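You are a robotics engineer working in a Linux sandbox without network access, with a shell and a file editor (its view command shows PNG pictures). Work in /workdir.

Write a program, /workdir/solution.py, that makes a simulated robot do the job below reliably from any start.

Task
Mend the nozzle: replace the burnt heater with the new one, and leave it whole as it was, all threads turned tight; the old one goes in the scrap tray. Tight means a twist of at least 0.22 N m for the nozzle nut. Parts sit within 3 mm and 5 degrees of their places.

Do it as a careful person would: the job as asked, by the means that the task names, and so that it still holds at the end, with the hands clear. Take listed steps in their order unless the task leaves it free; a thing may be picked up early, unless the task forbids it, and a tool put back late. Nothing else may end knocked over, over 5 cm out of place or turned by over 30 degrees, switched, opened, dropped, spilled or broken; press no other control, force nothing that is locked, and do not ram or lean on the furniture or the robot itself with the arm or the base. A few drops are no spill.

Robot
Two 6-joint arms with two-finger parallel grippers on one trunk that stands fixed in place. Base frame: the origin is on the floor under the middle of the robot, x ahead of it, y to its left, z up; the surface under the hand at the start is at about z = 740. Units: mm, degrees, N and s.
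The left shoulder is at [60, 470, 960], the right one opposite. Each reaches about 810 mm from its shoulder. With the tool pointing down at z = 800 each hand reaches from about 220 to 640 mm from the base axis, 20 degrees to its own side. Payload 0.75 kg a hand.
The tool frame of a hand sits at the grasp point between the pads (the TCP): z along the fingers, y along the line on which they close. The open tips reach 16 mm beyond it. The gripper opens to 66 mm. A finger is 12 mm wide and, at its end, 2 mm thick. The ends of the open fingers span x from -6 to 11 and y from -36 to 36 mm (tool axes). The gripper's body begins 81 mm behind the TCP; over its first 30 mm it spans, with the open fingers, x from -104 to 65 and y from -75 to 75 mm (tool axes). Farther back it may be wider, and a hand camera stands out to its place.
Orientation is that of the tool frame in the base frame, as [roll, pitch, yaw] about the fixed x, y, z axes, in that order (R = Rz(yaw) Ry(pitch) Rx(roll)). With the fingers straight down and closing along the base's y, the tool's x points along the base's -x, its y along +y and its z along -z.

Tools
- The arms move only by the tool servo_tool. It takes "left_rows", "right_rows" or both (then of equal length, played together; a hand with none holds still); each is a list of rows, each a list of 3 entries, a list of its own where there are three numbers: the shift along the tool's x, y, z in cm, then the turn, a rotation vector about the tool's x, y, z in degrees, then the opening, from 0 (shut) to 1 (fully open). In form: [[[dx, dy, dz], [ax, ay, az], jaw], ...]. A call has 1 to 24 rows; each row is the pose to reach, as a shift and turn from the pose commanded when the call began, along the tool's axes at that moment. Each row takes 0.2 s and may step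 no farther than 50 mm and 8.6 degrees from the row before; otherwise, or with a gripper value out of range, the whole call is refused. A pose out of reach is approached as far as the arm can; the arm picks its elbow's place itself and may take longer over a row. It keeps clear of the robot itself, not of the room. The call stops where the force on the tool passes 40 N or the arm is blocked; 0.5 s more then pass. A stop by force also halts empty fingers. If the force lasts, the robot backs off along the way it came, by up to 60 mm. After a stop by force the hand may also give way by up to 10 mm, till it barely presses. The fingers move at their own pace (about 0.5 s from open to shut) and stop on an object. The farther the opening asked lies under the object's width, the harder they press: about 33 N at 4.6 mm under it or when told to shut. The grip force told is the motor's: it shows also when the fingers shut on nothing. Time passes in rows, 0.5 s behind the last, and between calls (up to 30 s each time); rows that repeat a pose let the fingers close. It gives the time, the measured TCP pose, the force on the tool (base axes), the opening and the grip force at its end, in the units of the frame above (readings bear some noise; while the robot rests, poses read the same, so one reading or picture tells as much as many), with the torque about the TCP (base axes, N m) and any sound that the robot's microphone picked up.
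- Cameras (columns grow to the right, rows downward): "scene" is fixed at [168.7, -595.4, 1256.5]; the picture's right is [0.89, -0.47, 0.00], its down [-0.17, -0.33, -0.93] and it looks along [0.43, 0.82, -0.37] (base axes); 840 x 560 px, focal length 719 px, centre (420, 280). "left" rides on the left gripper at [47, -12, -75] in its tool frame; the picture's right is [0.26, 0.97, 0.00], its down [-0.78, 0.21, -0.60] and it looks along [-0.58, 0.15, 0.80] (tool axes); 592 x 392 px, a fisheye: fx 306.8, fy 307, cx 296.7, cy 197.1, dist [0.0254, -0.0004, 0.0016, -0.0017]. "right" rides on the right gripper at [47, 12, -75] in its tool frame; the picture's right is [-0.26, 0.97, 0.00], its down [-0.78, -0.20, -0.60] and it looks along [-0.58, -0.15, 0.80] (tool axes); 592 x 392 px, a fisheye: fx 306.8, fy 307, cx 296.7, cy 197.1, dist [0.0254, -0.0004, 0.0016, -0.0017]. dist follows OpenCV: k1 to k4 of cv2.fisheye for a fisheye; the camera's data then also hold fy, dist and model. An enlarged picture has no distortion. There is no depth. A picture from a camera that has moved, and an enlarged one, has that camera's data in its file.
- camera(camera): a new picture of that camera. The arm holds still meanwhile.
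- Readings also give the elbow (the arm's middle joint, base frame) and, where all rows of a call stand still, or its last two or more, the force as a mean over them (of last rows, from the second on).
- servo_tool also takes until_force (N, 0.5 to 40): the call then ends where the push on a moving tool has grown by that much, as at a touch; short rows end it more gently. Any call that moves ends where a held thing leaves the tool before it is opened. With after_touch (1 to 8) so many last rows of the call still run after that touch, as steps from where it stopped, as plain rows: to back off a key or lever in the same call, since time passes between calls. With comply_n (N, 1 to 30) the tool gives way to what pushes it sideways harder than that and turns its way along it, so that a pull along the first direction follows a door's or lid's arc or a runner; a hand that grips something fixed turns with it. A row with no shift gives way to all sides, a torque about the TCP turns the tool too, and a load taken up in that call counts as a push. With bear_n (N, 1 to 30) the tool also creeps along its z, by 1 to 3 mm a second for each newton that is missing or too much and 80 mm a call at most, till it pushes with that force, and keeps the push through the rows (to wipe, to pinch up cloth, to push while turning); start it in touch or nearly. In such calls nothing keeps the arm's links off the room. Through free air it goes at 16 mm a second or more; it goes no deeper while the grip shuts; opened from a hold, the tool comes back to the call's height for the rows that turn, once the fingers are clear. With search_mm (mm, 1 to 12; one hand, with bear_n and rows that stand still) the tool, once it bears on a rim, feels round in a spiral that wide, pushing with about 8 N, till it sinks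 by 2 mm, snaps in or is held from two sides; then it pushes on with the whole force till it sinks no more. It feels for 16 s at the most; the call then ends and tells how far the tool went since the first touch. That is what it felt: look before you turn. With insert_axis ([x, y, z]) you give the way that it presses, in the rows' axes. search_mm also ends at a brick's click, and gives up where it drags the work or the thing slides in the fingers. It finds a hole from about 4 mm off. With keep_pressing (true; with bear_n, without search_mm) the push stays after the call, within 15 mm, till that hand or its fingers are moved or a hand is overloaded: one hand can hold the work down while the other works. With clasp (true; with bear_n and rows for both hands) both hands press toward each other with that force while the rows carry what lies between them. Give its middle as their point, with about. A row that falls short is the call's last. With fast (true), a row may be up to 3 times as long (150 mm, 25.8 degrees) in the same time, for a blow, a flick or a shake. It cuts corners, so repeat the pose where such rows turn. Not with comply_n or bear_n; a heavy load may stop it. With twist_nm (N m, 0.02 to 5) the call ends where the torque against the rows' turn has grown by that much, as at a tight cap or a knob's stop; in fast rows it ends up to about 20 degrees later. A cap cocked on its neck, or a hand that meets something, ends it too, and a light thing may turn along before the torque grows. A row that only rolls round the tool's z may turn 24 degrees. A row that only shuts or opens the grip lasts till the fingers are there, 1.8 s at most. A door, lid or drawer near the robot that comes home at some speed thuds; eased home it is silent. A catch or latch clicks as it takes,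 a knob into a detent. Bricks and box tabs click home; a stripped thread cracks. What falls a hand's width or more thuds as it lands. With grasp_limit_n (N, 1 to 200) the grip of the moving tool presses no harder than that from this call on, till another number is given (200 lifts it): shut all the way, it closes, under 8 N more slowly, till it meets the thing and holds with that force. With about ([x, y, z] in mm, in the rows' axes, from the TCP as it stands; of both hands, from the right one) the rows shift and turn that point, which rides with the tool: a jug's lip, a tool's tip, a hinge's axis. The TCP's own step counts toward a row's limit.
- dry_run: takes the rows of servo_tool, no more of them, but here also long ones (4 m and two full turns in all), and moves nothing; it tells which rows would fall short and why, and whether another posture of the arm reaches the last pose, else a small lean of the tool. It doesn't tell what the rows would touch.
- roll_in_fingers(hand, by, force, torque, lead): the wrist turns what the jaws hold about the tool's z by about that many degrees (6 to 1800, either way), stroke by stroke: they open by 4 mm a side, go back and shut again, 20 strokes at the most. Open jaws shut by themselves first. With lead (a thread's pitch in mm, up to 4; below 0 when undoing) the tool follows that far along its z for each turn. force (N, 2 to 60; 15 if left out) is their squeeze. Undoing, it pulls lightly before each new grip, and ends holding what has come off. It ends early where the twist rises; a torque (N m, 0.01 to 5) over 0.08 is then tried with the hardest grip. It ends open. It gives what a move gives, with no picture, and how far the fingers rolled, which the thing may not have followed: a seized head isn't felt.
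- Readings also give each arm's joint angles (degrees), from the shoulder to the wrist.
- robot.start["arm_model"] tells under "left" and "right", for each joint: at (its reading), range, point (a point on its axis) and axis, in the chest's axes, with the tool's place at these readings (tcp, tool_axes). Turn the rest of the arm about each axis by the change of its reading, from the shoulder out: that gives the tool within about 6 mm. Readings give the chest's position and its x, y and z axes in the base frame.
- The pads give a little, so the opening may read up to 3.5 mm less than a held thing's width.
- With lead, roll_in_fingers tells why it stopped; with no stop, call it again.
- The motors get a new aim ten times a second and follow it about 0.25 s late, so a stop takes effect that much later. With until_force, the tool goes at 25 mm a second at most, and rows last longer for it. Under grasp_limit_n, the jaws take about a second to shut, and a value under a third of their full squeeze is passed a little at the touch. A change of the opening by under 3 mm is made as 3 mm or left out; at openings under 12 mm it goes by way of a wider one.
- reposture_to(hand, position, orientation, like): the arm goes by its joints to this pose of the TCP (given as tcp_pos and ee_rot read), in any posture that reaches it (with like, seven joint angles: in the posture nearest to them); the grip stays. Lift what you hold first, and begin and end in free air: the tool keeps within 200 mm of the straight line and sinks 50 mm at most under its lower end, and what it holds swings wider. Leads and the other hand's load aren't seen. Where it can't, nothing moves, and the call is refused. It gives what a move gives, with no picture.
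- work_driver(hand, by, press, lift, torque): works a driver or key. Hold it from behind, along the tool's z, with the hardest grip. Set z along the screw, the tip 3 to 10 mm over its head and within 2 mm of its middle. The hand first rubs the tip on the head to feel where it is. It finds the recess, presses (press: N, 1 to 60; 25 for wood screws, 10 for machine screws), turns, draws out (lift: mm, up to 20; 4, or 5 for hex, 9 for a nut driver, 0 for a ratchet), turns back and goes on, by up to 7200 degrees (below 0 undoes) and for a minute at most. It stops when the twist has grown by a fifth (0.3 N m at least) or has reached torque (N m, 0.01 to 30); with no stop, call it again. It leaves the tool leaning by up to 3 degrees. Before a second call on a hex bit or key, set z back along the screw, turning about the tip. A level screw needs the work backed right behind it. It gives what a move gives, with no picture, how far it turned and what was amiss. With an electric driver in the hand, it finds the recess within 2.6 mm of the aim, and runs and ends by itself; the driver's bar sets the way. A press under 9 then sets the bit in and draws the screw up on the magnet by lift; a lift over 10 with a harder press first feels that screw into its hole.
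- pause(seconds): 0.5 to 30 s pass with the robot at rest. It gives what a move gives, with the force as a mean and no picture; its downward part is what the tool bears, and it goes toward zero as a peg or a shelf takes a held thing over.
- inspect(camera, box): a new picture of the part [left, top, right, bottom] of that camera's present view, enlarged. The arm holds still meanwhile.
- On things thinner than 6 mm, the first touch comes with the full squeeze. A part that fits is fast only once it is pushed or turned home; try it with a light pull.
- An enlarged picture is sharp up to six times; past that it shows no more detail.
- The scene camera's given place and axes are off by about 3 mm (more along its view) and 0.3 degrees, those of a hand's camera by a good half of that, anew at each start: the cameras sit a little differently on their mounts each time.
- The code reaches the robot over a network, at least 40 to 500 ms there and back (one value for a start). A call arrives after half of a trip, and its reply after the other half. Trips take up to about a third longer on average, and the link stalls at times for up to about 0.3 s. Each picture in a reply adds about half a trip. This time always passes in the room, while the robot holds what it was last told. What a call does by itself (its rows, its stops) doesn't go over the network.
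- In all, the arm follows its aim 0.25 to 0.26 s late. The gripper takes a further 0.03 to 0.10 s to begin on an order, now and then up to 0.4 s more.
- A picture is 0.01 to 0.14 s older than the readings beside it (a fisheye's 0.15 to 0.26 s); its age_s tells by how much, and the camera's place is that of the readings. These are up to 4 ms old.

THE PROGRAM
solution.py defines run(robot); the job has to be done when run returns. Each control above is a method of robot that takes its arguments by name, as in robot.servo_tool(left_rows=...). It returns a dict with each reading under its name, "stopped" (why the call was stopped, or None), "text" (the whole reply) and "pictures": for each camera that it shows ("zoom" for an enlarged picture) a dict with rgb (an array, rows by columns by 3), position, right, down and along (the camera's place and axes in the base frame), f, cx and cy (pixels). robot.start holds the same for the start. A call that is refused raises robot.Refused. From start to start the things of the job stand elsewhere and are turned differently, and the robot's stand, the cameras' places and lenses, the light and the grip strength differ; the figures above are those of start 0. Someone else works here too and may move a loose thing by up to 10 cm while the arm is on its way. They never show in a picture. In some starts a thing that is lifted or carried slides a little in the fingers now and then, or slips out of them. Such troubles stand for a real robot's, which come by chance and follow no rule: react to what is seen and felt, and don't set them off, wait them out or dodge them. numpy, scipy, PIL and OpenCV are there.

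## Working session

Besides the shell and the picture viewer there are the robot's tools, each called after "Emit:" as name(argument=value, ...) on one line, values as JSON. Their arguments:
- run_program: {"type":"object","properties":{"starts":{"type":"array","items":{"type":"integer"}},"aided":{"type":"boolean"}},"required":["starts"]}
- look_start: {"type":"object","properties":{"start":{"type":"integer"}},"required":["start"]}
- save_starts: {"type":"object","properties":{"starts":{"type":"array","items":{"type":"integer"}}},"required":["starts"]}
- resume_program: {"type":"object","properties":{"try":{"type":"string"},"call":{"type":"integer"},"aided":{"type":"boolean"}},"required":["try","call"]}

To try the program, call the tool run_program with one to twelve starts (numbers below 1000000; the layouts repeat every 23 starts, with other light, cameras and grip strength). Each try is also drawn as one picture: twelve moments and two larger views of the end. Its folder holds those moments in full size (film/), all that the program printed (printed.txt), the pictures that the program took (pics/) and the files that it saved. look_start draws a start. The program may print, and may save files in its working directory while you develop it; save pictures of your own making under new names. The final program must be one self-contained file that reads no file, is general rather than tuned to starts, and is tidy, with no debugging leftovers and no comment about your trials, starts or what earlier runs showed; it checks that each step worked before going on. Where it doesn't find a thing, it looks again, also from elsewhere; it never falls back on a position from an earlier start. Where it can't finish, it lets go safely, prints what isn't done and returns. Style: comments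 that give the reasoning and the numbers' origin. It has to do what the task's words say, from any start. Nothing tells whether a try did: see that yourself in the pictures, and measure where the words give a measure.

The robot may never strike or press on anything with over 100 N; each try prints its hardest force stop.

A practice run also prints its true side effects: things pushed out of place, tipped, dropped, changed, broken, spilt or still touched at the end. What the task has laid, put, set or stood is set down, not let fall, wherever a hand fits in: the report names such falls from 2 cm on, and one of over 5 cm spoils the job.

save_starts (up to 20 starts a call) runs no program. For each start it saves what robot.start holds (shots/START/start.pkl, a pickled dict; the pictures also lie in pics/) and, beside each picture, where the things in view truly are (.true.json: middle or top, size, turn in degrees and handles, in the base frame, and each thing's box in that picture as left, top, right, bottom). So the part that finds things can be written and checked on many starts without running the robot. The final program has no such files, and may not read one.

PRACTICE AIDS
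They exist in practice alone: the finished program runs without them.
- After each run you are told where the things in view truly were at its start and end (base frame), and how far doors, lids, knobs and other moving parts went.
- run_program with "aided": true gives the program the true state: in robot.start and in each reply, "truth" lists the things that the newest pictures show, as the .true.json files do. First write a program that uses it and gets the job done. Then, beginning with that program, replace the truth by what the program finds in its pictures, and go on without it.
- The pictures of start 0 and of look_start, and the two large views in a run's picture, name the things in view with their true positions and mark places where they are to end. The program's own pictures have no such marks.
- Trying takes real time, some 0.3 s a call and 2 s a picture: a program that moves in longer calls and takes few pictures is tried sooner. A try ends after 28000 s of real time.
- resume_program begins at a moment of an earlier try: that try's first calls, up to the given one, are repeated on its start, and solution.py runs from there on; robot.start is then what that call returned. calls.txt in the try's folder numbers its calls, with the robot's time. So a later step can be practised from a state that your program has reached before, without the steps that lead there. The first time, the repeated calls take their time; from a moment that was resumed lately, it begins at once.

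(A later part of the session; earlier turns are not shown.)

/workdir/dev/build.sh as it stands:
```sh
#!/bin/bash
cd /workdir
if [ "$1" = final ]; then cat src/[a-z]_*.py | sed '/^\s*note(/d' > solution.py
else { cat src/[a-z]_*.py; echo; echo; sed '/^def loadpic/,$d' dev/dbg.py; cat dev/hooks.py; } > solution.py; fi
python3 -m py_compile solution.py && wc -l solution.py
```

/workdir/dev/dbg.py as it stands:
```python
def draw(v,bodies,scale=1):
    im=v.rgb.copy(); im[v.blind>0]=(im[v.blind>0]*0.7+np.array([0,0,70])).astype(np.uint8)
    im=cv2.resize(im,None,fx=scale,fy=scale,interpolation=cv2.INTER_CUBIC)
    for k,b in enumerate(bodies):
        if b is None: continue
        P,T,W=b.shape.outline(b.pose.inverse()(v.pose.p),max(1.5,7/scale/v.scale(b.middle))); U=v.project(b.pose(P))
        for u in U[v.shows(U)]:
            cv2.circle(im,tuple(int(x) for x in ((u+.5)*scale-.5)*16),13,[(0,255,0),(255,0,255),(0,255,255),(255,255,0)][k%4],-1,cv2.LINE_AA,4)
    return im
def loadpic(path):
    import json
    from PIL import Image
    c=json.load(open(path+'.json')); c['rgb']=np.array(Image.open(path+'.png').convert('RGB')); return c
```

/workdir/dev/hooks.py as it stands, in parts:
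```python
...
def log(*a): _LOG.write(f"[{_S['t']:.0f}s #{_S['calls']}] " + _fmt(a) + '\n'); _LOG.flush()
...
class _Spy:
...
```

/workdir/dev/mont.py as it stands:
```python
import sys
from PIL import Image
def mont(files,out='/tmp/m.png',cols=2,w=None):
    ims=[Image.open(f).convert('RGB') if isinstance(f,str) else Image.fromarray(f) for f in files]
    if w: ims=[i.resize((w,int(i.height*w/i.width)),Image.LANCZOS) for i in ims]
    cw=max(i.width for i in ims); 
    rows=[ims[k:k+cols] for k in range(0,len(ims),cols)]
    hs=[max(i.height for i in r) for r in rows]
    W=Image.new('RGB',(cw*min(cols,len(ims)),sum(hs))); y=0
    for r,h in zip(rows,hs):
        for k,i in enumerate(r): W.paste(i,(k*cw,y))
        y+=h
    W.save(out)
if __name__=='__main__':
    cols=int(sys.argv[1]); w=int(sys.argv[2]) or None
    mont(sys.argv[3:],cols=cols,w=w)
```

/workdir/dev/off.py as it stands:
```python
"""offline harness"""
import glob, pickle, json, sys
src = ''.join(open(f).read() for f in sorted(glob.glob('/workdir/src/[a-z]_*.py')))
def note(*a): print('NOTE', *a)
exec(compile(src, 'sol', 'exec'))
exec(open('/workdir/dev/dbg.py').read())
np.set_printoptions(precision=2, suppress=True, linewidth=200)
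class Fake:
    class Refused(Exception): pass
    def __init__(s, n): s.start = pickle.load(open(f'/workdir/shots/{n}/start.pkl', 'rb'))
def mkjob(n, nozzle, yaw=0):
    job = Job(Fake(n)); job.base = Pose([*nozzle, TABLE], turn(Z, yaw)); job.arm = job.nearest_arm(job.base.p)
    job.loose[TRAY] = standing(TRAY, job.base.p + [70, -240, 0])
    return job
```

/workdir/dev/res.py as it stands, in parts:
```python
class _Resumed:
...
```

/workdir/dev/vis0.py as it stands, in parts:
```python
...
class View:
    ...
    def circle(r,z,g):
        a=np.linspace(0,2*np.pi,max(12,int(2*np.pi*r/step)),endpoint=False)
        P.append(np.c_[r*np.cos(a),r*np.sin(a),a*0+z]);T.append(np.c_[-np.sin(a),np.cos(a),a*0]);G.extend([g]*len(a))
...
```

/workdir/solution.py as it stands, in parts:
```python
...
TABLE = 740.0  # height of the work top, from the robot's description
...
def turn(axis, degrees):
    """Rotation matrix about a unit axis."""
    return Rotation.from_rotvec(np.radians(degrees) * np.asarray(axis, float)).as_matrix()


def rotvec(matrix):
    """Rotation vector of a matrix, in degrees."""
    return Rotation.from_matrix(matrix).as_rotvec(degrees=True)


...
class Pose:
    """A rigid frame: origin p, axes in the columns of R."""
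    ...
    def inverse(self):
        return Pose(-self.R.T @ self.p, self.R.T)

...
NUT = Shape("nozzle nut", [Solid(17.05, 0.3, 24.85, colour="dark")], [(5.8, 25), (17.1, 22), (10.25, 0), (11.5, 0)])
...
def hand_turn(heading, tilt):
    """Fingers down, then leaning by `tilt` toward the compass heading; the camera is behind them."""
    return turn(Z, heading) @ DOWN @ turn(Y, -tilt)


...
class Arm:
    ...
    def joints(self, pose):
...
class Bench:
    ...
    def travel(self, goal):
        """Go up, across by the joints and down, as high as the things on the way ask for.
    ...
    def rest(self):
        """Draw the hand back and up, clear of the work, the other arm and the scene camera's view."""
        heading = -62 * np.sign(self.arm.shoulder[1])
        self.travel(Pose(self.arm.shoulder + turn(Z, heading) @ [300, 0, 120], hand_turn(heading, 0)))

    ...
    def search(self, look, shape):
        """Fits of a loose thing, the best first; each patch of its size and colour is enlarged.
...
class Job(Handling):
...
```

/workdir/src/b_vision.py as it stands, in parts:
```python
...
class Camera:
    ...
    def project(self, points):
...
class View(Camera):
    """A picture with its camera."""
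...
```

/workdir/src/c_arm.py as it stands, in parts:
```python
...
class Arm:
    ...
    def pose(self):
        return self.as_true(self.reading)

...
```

View /tmp/m.png

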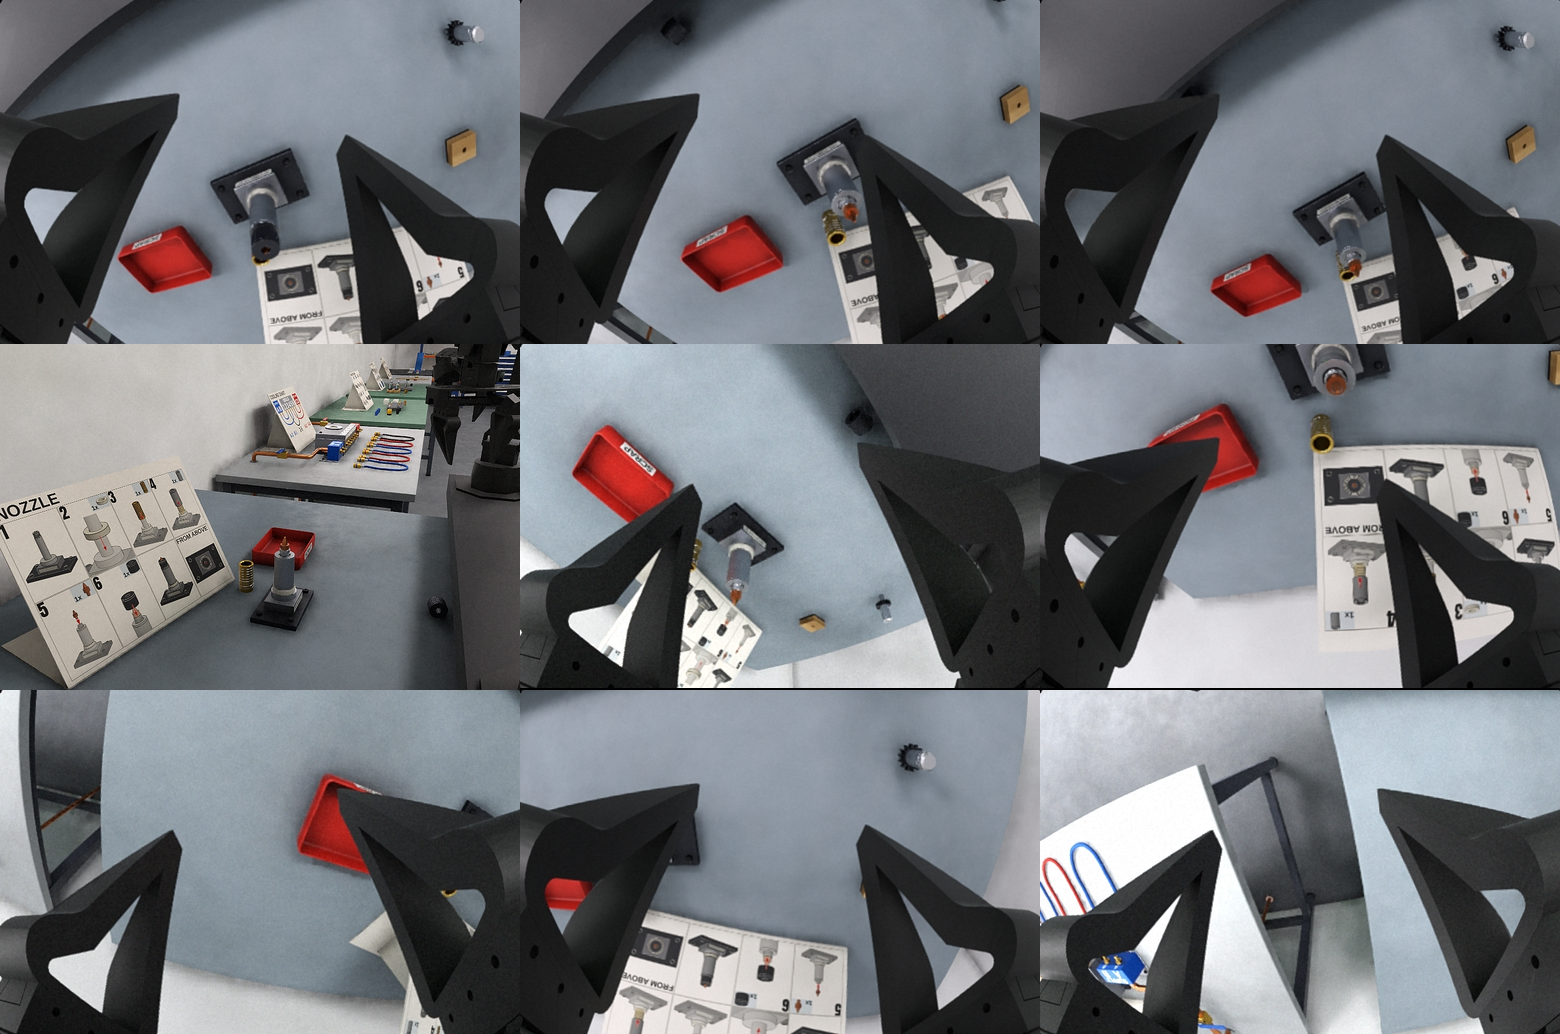

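```bash
cd /workdir; grep -n "camera" runs/033_start274/calls.txt | tr '\n' ';'; echo; sed -n 78,100p runs/033_start274/calls.txt | tr '\n' ';'; echo; grep -n "camera" runs/033_start280/calls.txt | tr '\n' ';'; echo; cat runs/031_start249/printed.txt | cut -c1-400; cat dev/e15.py
```

```text
6:6 15.3 s camera;7:7 24.3 s camera;8:8 25.0 s camera;16:16 50.0 s camera;18:18 53.6 s camera;68:68 183.2 s camera;83:83 222.2 s camera;97:97 255.3 s camera;111:111 291.8 s camera;127:127 327.5 s camera;157:157 423.5 s camera;172:172 460.6 s camera;182:182 485.0 s camera;198:198 522.2 s camera;214:214 568.0 s camera;224:224 597.5 s camera;242:242 655.1 s camera;259:259 710.6 s camera;
78 211.7 s servo_tool;79 214.3 s servo_tool;80 216.2 s servo_tool;81 217.3 s reposture_to;82 221.8 s servo_tool;83 222.2 s camera;84 222.9 s inspect;85 225.6 s inspect;86 227.0 s inspect;87 230.0 s inspect;88 233.0 s inspect;89 236.6 s inspect;90 239.0 s inspect;91 240.1 s inspect;92 243.1 s inspect;93 244.5 s inspect;94 248.2 s inspect;95 250.7 s inspect;96 254.8 s servo_tool;97 255.3 s camera;98 256.0 s inspect;99 257.7 s inspect;100 260.4 s inspect;
6:6 14.6 s camera;7:7 19.2 s camera;10:10 26.0 s camera;60:60 155.0 s camera;79:79 204.6 s camera;94:94 243.7 s camera;112:112 287.7 s camera;119:119 311.4 s camera;121:121 315.3 s camera;125:125 324.7 s camera;127:127 328.5 s camera;129:129 332.4 s camera;131:131 337.5 s camera;157:157 418.4 s camera;161:161 429.2 s camera;163:163 433.1 s camera;167:167 442.5 s camera;169:169 446.3 s camera;171:171 450.2 s camera;173:173 455.3 s camera;196:196 522.3 s camera;211:211 557.6 s camera;227:227 603.9 s camera;241:241 645.6 s camera;257:257 722.7 s camera;275:275 776.6 s camera;289:289 818.6 s camera;308:308 871.0 s camera;324:324 914.0 s camera;337:337 949.3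 s camera;356:356 995.8 s camera;372:372 1031.3 s camera;
at [329.1 269.7 959.9] [-36.74   9.93  99.81   0.08  70.19 133.23]
at [329.7 199.4 900.1] [ -45.13   22.65   95.62    0.     61.73 -145.23]
at [331.1 331.  860.2] [-22.11  18.08 112.07  -9.31  56.25 133.4 ]
15 180 joints [-51.53  27.45 129.56 -21.09  34.27 147.12]
   left hand would fall short: row 3, 4, 5, 6, 7 (row 3: the arm would meet the robot's body; short by 5.0 mm and 0.0 degrees; no clear posture reaches the last pose from here)
15 0 joints [-51.53  27.45 129.56 -21.09  34.27 -32.88]
   left hand would fall short: row 3, 4, 5, 6, 7 (row 3: the arm would meet the robot's body; short by 28.0 mm and 0.0 degrees; no clear posture reaches the last pose from here)
30 180 joints [-44.07  34.65 122.45 -27.5   48.85 158.94]
   left hand would fall short: row 5, 6, 7 (row 5: the arm would meet the robot's body; short by 20.0 mm and 0.0 degrees; no clear posture reaches the last pose from here)
30 0 joints [-44.07  34.65 122.45 -27.5   48.85 -21.06]
   left hand would fall short: row 4, 5, 6, 7 (row 4: the arm would meet the robot's body; short by 8.0 mm and 0.0 degrees; no clear posture reaches the last pose from here)
45 180 joints [-38.93  43.45 114.76 -29.88  63.1  164.84]
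   left hand would fall short: row 5, 6, 7 (row 5: the arm would meet the robot's body; short by 12.0 mm and 0.0 degrees; no clear posture reaches the last pose from here)
45 0 joints [-38.93  43.45 114.76 -29.88  63.1  -15.16]
   left hand would fall short: row 5, 6, 7 (row 5: the arm would meet the robot's body; short by 18.0 mm and 0.0 degrees; no clear posture reaches the last pose from here)


class _Resumed:
    def __init__(s, robot):
        s._r = robot
        pics = {c: robot.camera(camera=c)['pictures'][c] for c in ('scene', 'left', 'right')}
        model = {'left': {'point': [0, [60, 470, 0]]}, 'right': {'point': [0, [60, -470, 0]]}}
        s.start = {'chest position': [0, 0, 960], 'arm_model': model, **robot.start, **robot.pause(seconds=0.5), 'pictures': pics}
    def __getattr__(s, k): return getattr(s._r, k)
def _survey(self):
    self.arm = self.arms[0]; self.rest()
    self.base = Pose([540, 150, TABLE])
    for shape in (TRAY, NEW_HEATER):
        self.loose.update({shape: seen for seen in self.search(self.scene, shape)[:1] if is_upright(seen)})
    self.use(self.arm); self.stack.pop(NUT); self.last_place[NUT] = self.base(160 * Z)
Job.survey = _survey
Job.unscrew = lambda self: None
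def run(robot):
    _run(_Spy(_Resumed(robot))); log('END')
```

```bash
cd /workdir; cat > dev/e18.py <<'EOF'
import re
def _run(robot):
    job = Job(robot); arm = job.arm = job.arms[0]; job.base = Pose([490, 200, TABLE]); job.stack.pop(NUT)
    job.travel(Pose((340, 150, 950), hand_turn(-50, 0)))
    def probe(R, y, z, jaw):
        xs = np.arange(280, 165, -5.0)
        poses = [Pose([300, y, z + 100], R)] + [Pose([x, y, z], R) for x in xs]
        rows = [[((arm.command.inverse() @ p).p / 10).tolist(), rotvec((arm.command.inverse() @ p).R).tolist(), jaw] for p in poses]
        try: text = robot.dry_run(left_rows=rows)['text']
        except robot.Refused as e: return 'refused ' + str(e)[:60]
        m = re.search(r'\(row (\d+): ([^;]*); short by ([\d.]+) mm and ([\d.]+)', text)
        if not m: return 'all' if 'short' not in text else text[:150]
        k = int(m.group(1)); return f"{poses[k-1].p[0] + float(m.group(3)):.0f}" + ('' if 'body' in m.group(2) and k > 2 else f'({k} {m.group(2)[-25:]})')
    for heading in (180, -135, -90):
        for tilt in (0, 15, 30, 45):
            if tilt == 0 and heading != 180: continue
            for roll in (0, 90, 180, -90):
                R = hand_turn(heading, tilt) @ turn(Z, roll)
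                print(heading, tilt, roll, arm.joints(Pose([200, 122, 760], R)).round(), [probe(R, 122, z, jaw) for z in (760, 790) for jaw in (0, 0.65)])
    job.rest()
def run(robot):
    _run(_Spy(_Resumed(robot))); log('END')
EOF
dev/build.sh; cat dev/res.py dev/e18.py >> solution.py
```

```text
1939 solution.py
```

Emit:
resume_program(try="033_start274", call=83)

```text
start 274: the program ran to its end; ended at 293 s after 167 calls; force stops 0; side effects: none; picture: runs/034_start274/film.png
truly, at the start (base frame, mm): insulating ring middle [490.0, 200.0, 787.0], turned -90.0 degrees; new heater middle [586.0, 155.0, 771.0], turned -157.0 degrees; cover tube middle [490.0, 200.0, 825.0], turned -90.0 degrees; copper tip middle [490.0, 200.0, 877.0], turned -90.0 degrees; nozzle nut middle [490.0, 200.0, 872.0], turned -90.0 degrees; scrap top [560.0, -40.0, 744.0], turned -90.0 degrees; scrap tray middle [560.0, -40.0, 757.0], turned -90.0 degrees; geared core middle [360.0, 580.0, 780.0], turned -81.0 degrees
truly, at the end (base frame, mm): insulating ring middle [490.0, 200.0, 787.0], turned -90.0 degrees; new heater middle [586.0, 155.0, 771.0], turned -157.0 degrees; cover tube middle [490.0, 200.0, 825.0], turned -90.0 degrees; copper tip middle [490.0, 200.0, 877.0], turned -90.0 degrees; nozzle nut middle [202.0, 122.0, 757.0], turned -169.0 degrees; scrap top [560.0, -40.0, 744.0], turned -90.0 degrees
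56.  84. -35.  75. -31.] ['186', '186', '197', '197']
180 45 -90 [-51.  56.  84. -35.  75.  59.] ['215', '215', '215', '215']
-135 15 0 [-60.  38. 108. -27.  33.  97.] ['229', '229', '227', '227']
-135 15 90 [ -60.   38.  108.  -27.   33. -173.] ['305(1 nd (1 is at the shoulder))', '305(1 nd (1 is at the shoulder))', '303(1 nd (1 is at the shoulder))', '303(1 nd (1 is at the shoulder))']
-135 15 180 [-60.  38. 108. -27.  33. -83.] ['229', '229', '227', '227']
-135 15 -90 [-60.  38. 108. -27.  33.   7.] ['230', '230', '223', '223']
-135 30 0 [-53.  40. 110. -53.  38. 127.] ['219', '219', '219', '219']
-135 30 90 [ -53.   40.  110.  -53.   38. -143.] ['317(1 nd (1 is at the shoulder))', '317(1 nd (1 is at the shoulder))', '312(1 nd (1 is at the shoulder))', '312(1 nd (1 is at the shoulder))']
-135 30 180 [-53.  40. 110. -53.  38. -53.] ['221', '221', '218', '218']
-135 30 -90 [-53.  40. 110. -53.  38.  37.] ['217', '217', '213', '213']
-135 45 0 [-46.  46. 109. -68.  50. 147.] ['212', '212', '213', '213']
-135 45 90 [ -46.   46.  109.  -68.   50. -123.] ['327(1 nd (1 is at the shoulder))', '327(1 nd (1 is at the shoulder))', '319(1 nd (1 is at the shoulder))', '319(1 nd (1 is at the shoulder))']
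-135 45 180 [-46.  46. 109. -68.  50. -33.] ['213', '213', '216', '216']
-135 45 -90 [-46.  46. 109. -68.  50.  57.] ['211', '211', '211', '211']
-90 15 0 [-65.  35. 115. -21.  18.  44.] ['253', '253', '238', '238']
-90 15 90 [-65.  35. 115. -21.  18. 134.] ['205', '205', '204', '204']
-90 15 180 [ -65.   35.  115.  -21.   18. -136.] ['253', '253', '237', '237']
-90 15 -90 [-65.  35. 115. -21.  18. -46.] ['236', '236', '205', '205']
-90 30 0 [ -61.   35.  124. -109.   15.  135.] ['253', '253', '239', '239']
-90 30 90 [ -61.   35.  124. -109.   15. -135.] ['346(2 nd (1 is at the shoulder))', '346(2 nd (1 is at the shoulder))', '315(2 nd (1 is at the shoulder))', '315(2 nd (1 is at the shoulder))']
-90 30 180 [ -61.   35.  124. -109.   15.  -45.] ['253', '253', '238', '238']
-90 30 -90 [ -61.   35.  124. -109.   15.   45.] ['241', '241', '205', '205']
-90 45 0 [ -56.   39.  130. -138.   37.  170.] ['254', '254', '253', '253']
-90 45 90 [ -56.   39.  130. -138.   37. -100.] ['317(1 nd (1 is at the shoulder))', '317(1 nd (1 is at the shoulder))', '310(1 nd (1 is at the shoulder))', '310(1 nd (1 is at the shoulder))']
-90 45 180 [ -56.   39.  130. -138.   37.  -10.] ['253', '253', '254', '254']
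-90 45 -90 [ -56.   39.  130. -138.   37.   80.] ['244', '244', '207', '207']
```

```bash
cd /workdir; head -16 runs/034_start274/printed.txt | cut -c1-170; python3 dev/mont.py 2 780 runs/031_start249/pics/141_left.png runs/031_start249/pics/142_zoom.png runs/031_start249/pics/148_left.png runs/031_start249/pics/155_left.png
```

```text
180 0 0 [-68.  39. 104.   0.  38. 112.] ['205', '205', '201', '201']
180 0 90 [ -68.   39.  104.    0.   38. -158.] ['253', '253', '237', '237']
180 0 180 [-68.  39. 104.   0.  38. -68.] ['237', '237', '204', '204']
180 0 -90 [-68.  39. 104.   0.  38.  22.] ['253', '253', '237', '237']
180 15 0 [-61.  43.  98. -18.  48. 132.] ['191', '191', '189', '189']
180 15 90 [ -61.   43.   98.  -18.   48. -138.] ['225', '225', '224', '224']
180 15 180 [-61.  43.  98. -18.  48. -48.] ['193', '193', '192', '192']
180 15 -90 [-61.  43.  98. -18.  48.  42.] ['224', '224', '224', '224']
180 30 0 [-55.  49.  91. -28.  61. 143.] ['184', '184', '189', '189']
180 30 90 [ -55.   49.   91.  -28.   61. -127.] ['215', '215', '217', '217']
180 30 180 [-55.  49.  91. -28.  61. -37.] ['187', '187', '195', '195']
180 30 -90 [-55.  49.  91. -28.  61.  53.] ['216', '216', '218', '218']
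180 45 0 [-51.  56.  84. -35.  75. 149.] ['181', '181', '191', '191']
180 45 90 [ -51.   56.   84.  -35.   75. -121.] ['215', '215', '215', '215']
180 45 180 [-51.  56.  84. -35.  75. -31.] ['186', '186', '197', '197']
180 45 -90 [-51.  56.  84. -35.  75.  59.] ['215', '215', '215', '215']
```

View /tmp/m.png

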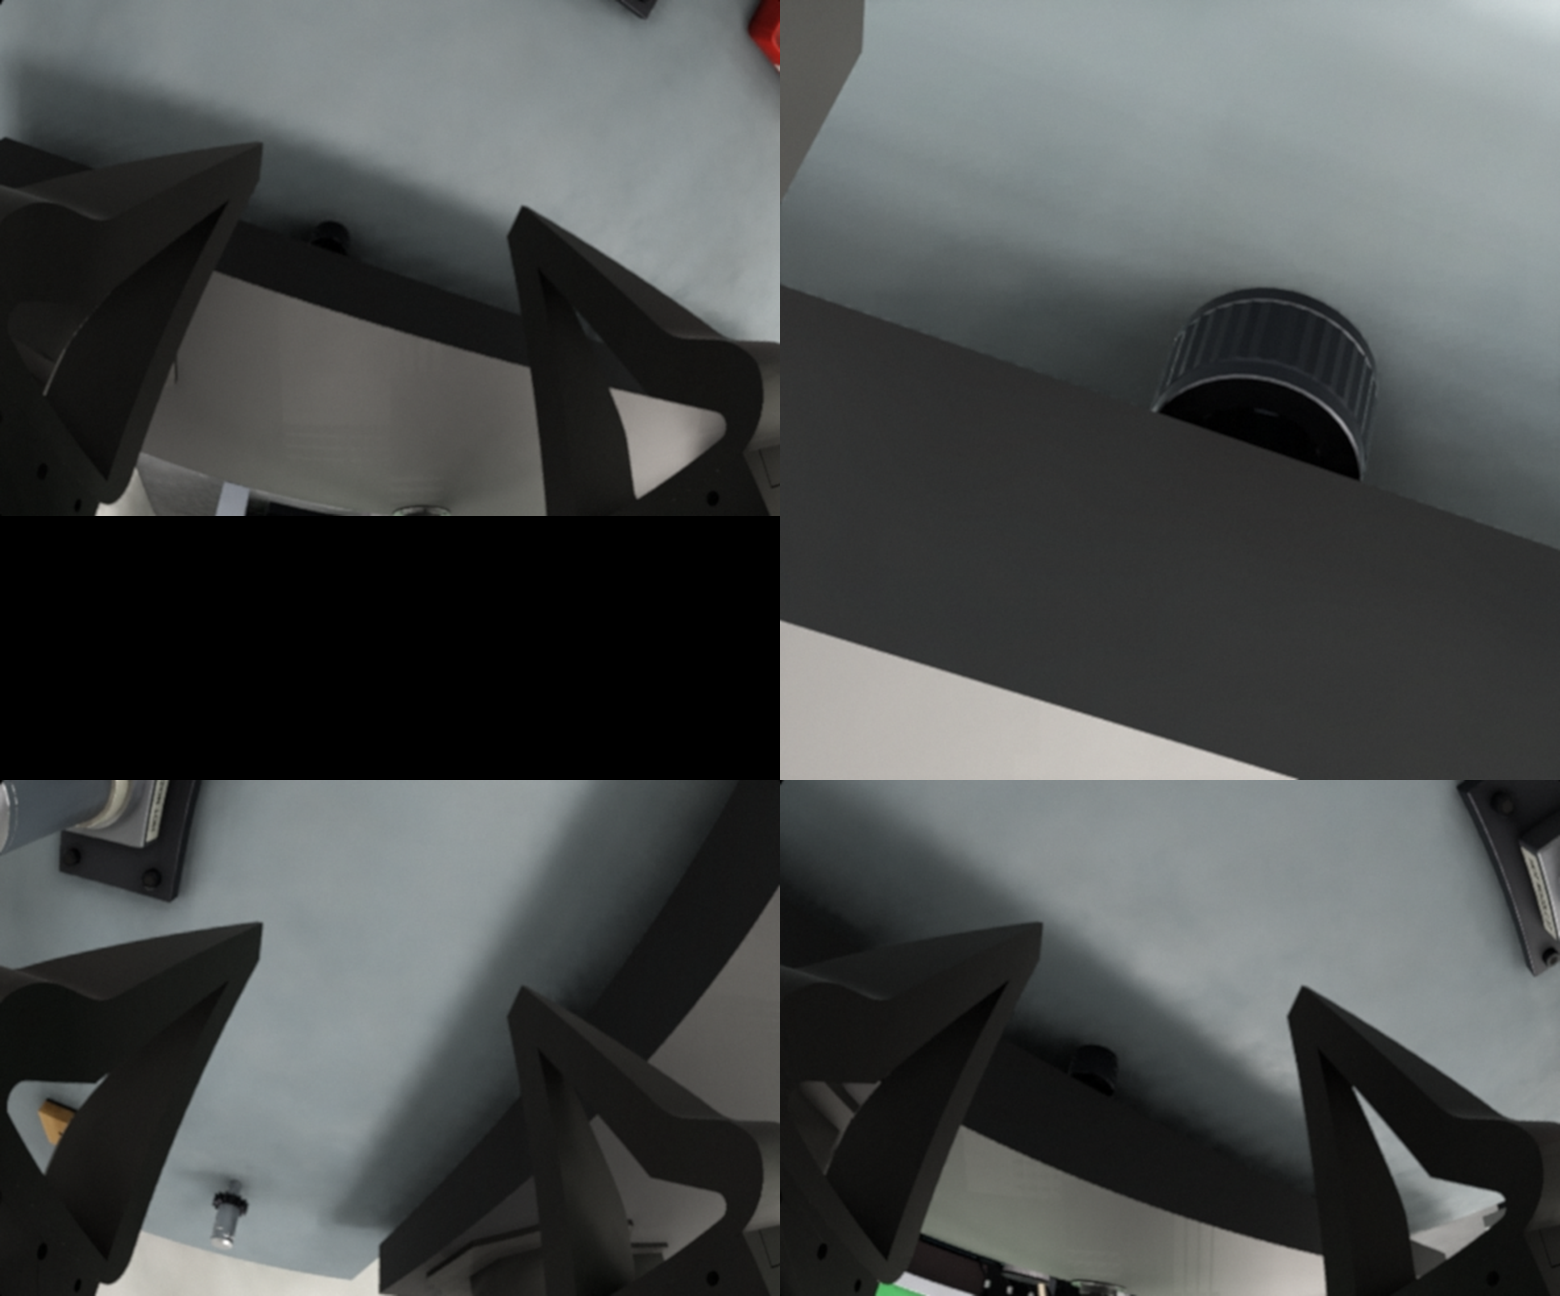

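```bash
cd /workdir; cat > /tmp/t22.py <<'EOF'
exec(open('/workdir/dev/off.py').read())
from PIL import Image
ims = []
for p in ('033_start274/pics/159_scene', '033_start274/pics/109_left', '033_start274/pics/193_right', '031_start249/pics/141_left', '031_start249/pics/148_left', '031_start249/pics/155_left'):
    v = View(loadpic('/workdir/runs/' + p)); s = 2
    im = cv2.resize((255 * (v.rgb / 255) ** 0.6).astype(np.uint8), None, fx=s, fy=s, interpolation=cv2.INTER_CUBIC)
    for (x, z), col in (((183, 838), (0, 255, 0)), ((183, 778), (255, 255, 0)), ((183, 740), (255, 0, 255))):
        pts = np.array([[x, y, z] for y in range(-600, 601, 15)], float); pts = pts[(pts - v.pose.p) @ v.pose.axis > 30]
        for u in v.project(pts): cv2.circle(im, tuple(int(k) for k in (u + .5) * s), 2, col, -1)
    print(p, v.pose.p)
    Image.fromarray(im).save(f'/tmp/d{len(ims)}.png'); ims.append(im)
EOF
python3 /tmp/t22.py; python3 dev/mont.py 2 800 /tmp/d[0-5].png
```

```text
033_start274/pics/159_scene [ 264.   974.  1247.3]
033_start274/pics/109_left [ 292.3  212.3 1118.7]
033_start274/pics/193_right [ 223.6  -50.2 1108.9]
031_start249/pics/141_left [ 373.5  289.8 1035.3]
031_start249/pics/148_left [350.4 155.  975.6]
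031_start249/pics/155_left [376.3 371.1 926.1]
```

View /tmp/m.png

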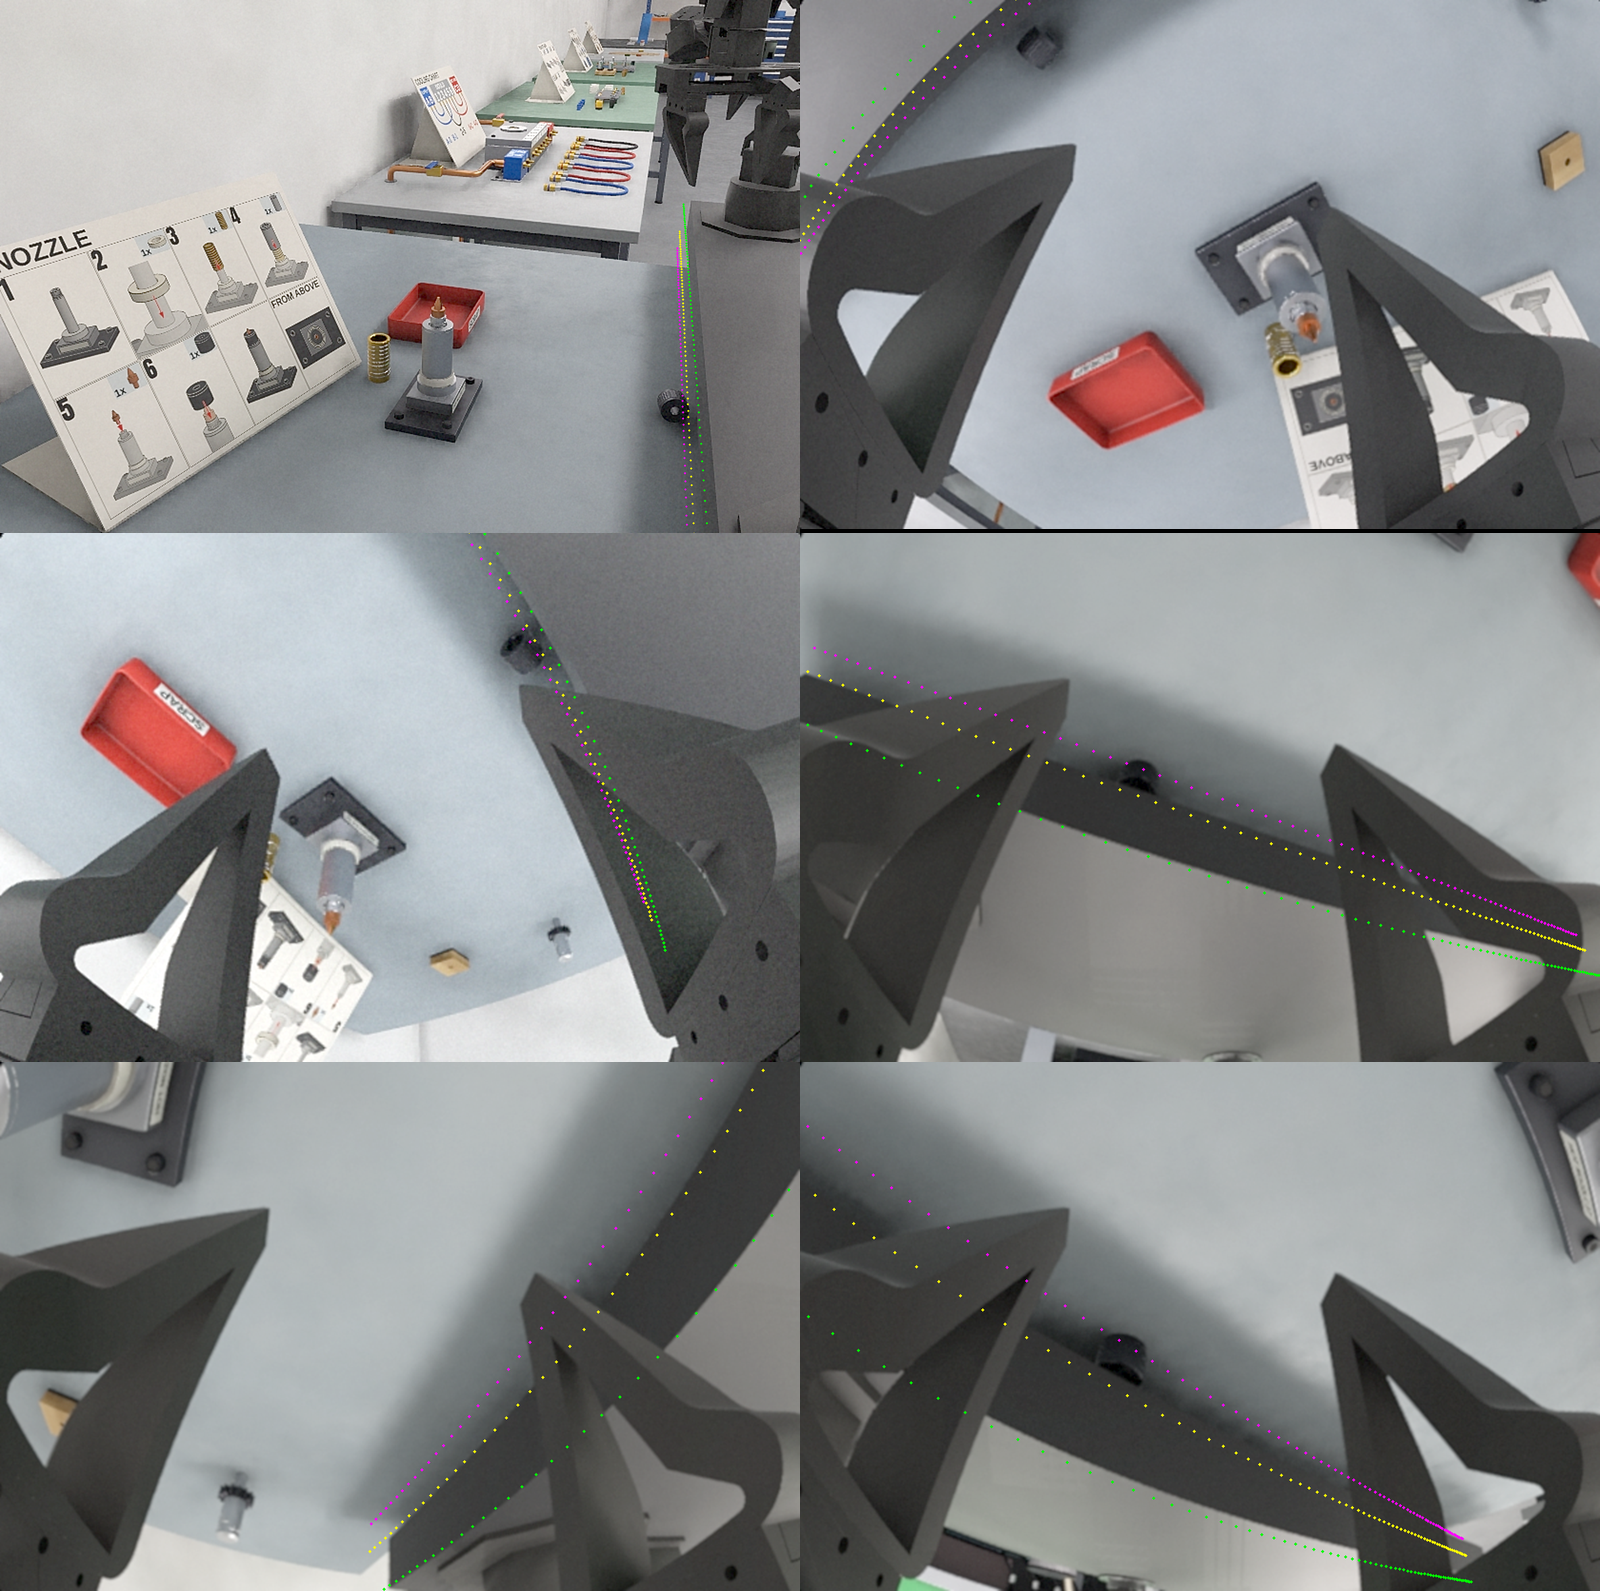

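```bash
cd /workdir; python3 - <<'EOF'
import glob, re
for f in sorted(glob.glob('runs/0[12]*/log.txt')):
    L = open(f).read().split('\n')
    for i, l in enumerate(L):
        if 'STOPPED' in l and 'held thing' in l:
            prev = [x for x in L[:i] if 'follow' in x][-1:]; pb = [x for x in L[:i] if 'NOTE bring' in x][-1:]; nb = [x for x in L[i:] if 'NOTE bring' in x][:1]
            row = re.search(r'row (\d+)', l).group(1)
            def g(x, pat):
                m = re.search(pat, x[0]) if x else None
                return ' '.join(str(round(float(v), 1 if abs(float(v)) <= 1 else None)) for v in m.group(1).split()) if m else '-'
            print(f.split('/')[1], 'row', row, 'after', re.search(r'follow (\S+)', prev[0]).group(1) if prev else '', '| hand', g(prev, r'at \[([^\]]*)\]'), '|', re.search(r'bring (\w+ \w+)', pb[0]).group(1) if pb else '', 'to', g(pb, r'to \[([^\]]*)\]'), '| next', re.search(r'bring (\w+ \w+)', nb[0]).group(1) if nb else '', g(nb, r'from \[([^\]]*)\]'), '/', g(nb, r'from \[[^\]]*\] \[([^\]]*)\]'))
EOF
```

```text
012_start10 row 20 after stand_off<spots | hand 364 268 1041 | cover tube to 538 151 792 | next  - / -
012_start5 row 1 after lift<take | hand 490 105 957 | cover tube to 376 299 740 | next cover tube 359 200 678 / -
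015_start6 row 1 after lift<take | hand 365 28 829 | burnt heater to 572 -119 775 | next burnt heater 365 20 775 / 0.0 -0.0 1.0
016_start11 row 14 after lift<take | hand 485 95 847 | cover tube to 350 69 774 | next cover tube 487 95 826 / 0.0 0.0 1.0
016_start16 row 6 after lift<take | hand 325 155 826 | burnt heater to 575 -66 775 | next burnt heater 265 202 758 / -0.6 0.8 -0.0
016_start7 row 6 after lift<take | hand 326 -160 827 | cover tube to 493 -145 826 | next cover tube 300 -104 756 / -0.3 0.9 0.0
019_start0 row 6 after lift<take | hand 614 243 794 |  to - | next nozzle nut 391 202 751 / -0.0 0.0 -1.0
020_start100 row 18 after lift<take | hand 472 112 824 | new heater to 357 -30 771 | next new heater 369 17 760 / 0.3 1.0 -0.0
020_start110 row 6 after lift<take | hand 362 205 773 | nozzle nut to 490 201 878 | next nozzle nut 370 216 753 / 0.0 0.0 1.0
021_start121 row 17 after lift<take | hand 493 96 945 | cover tube to 328 119 774 | next burnt heater 491 96 823 / 0.0 0.0 1.0
022_start163 row 7 after lift<take | hand 327 -125 826 | cover tube to 491 -102 826 | next cover tube 332 -133 771 / 0.0 0.0 1.0
022_start166 row 10 after lift<take | hand 328 100 826 | cover tube to 490 104 826 | next cover tube 305 155 764 / -0.3 1.0 -0.0
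022_start168 row 6 after lift<take | hand 488 -148 898 | nozzle nut to 370 -212 752 | next nozzle nut 490 -147 877 / 0.0 0.0 1.0
022_start168 row 7 after lift<take | hand 488 -148 897 | nozzle nut to 370 -212 752 | next nozzle nut 490 -147 877 / 0.0 0.0 1.0
022_start168 row 8 after lift<take | hand 487 -149 889 | nozzle nut to 370 -212 752 | next nozzle nut 490 -147 877 / 0.0 0.0 1.0
022_start168 row 9 after lift<take | hand 489 -148 890 | nozzle nut to 370 -212 752 | next nozzle nut 490 -147 877 / 0.0 0.0 1.0
022_start168 row 5 after lift<take | hand 487 -153 903 | nozzle nut to 370 -212 752 | next nozzle nut 490 -147 877 / 0.0 0.0 1.0
022_start168 row 8 after lift<take | hand 489 -149 889 | nozzle nut to 370 -212 752 | next  - / -
022_start169 row 7 after lift<take | hand 475 113 822 | new heater to 360 -30 771 | next new heater 447 150 758 / -0.5 0.9 -0.0
022_start169 row 6 after recover<run | hand 269 16 1081 | new heater to 360 95 755 | next  - / -
022_start171 row 6 after lift<take | hand 445 331 795 | new heater to 543 149 823 | next new heater 450 340 774 / -0.0 -0.0 1.0
022_start171 row 9 after stand<bring | hand 441 332 820 | new heater to 443 332 755 | next new heater 445 334 757 / 0.9 0.5 0.0
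022_start171 row 6 after lift<take | hand 448 341 775 | new heater to 543 307 771 | next new heater 381 443 757 / 0.7 0.7 0.0
025_start169 row 21 after lift<take | hand 490 -100 964 | cover tube to 326 -122 774 | next cover tube 398 -132 758 / 0.9 -0.4 0.0
025_start170 row 1 after lift<take | hand 490 98 906 | nozzle nut to 376 196 752 | next nozzle nut 489 98 878 / 0.0 0.0 1.0
025_start170 row 7 after lift<take | hand 289 84 811 | cover tube to 451 371 759 | next burnt heater 489 98 823 / 0.0 0.0 1.0
025_start171 row 7 after settle<take | hand 354 174 771 | cover tube to 443 357 759 | next cover tube 376 178 761 / -1.0 0.2 0.0
025_start171 row 7 after lift<take | hand 420 230 806 | nozzle nut to 543 149 878 | next nozzle nut 420 235 754 / -0.0 0.1 1.0
025_start191 row 9 after lift<take | hand 490 -147 927 | nozzle nut to 371 -238 752 | next nozzle nut 325 -247 751 / -0.0 0.0 -1.0
026_start173 row 9 after lift<take | hand 491 198 853 | burnt heater to 561 -10 775 | next burnt heater 490 198 824 / 0.0 0.0 1.0
026_start174 row 7 after lift<take | hand 327 116 815 | burnt heater to 562 -148 775 | next burnt heater 326 109 772 / 0.0 -0.0 1.0
026_start180 row 16 after lift<take | hand 487 199 926 | nozzle nut to 362 203 752 | next nozzle nut 421 136 750 / 0.0 0.0 -1.0
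026_start185 row 5 after lift<take | hand 393 -55 791 | burnt heater to 556 -143 775 | next burnt heater 403 -46 757 / 1.0 -0.1 -0.0
026_start191 row 5 after lift<take | hand 363 -123 786 | cover tube to 396 -338 774 | next cover tube 382 -148 756 / -0.0 1.0 0.1
028_start20 row 7 after lift<take | hand 337 85 821 | burnt heater to 605 -96 775 | next burnt heater 338 46 756 / 0.1 1.0 -0.0
029_start240 row 7 after lift<take | hand 445 72 821 | new heater to 540 149 823 | next new heater 386 178 757 / 0.7 0.7 -0.0
```

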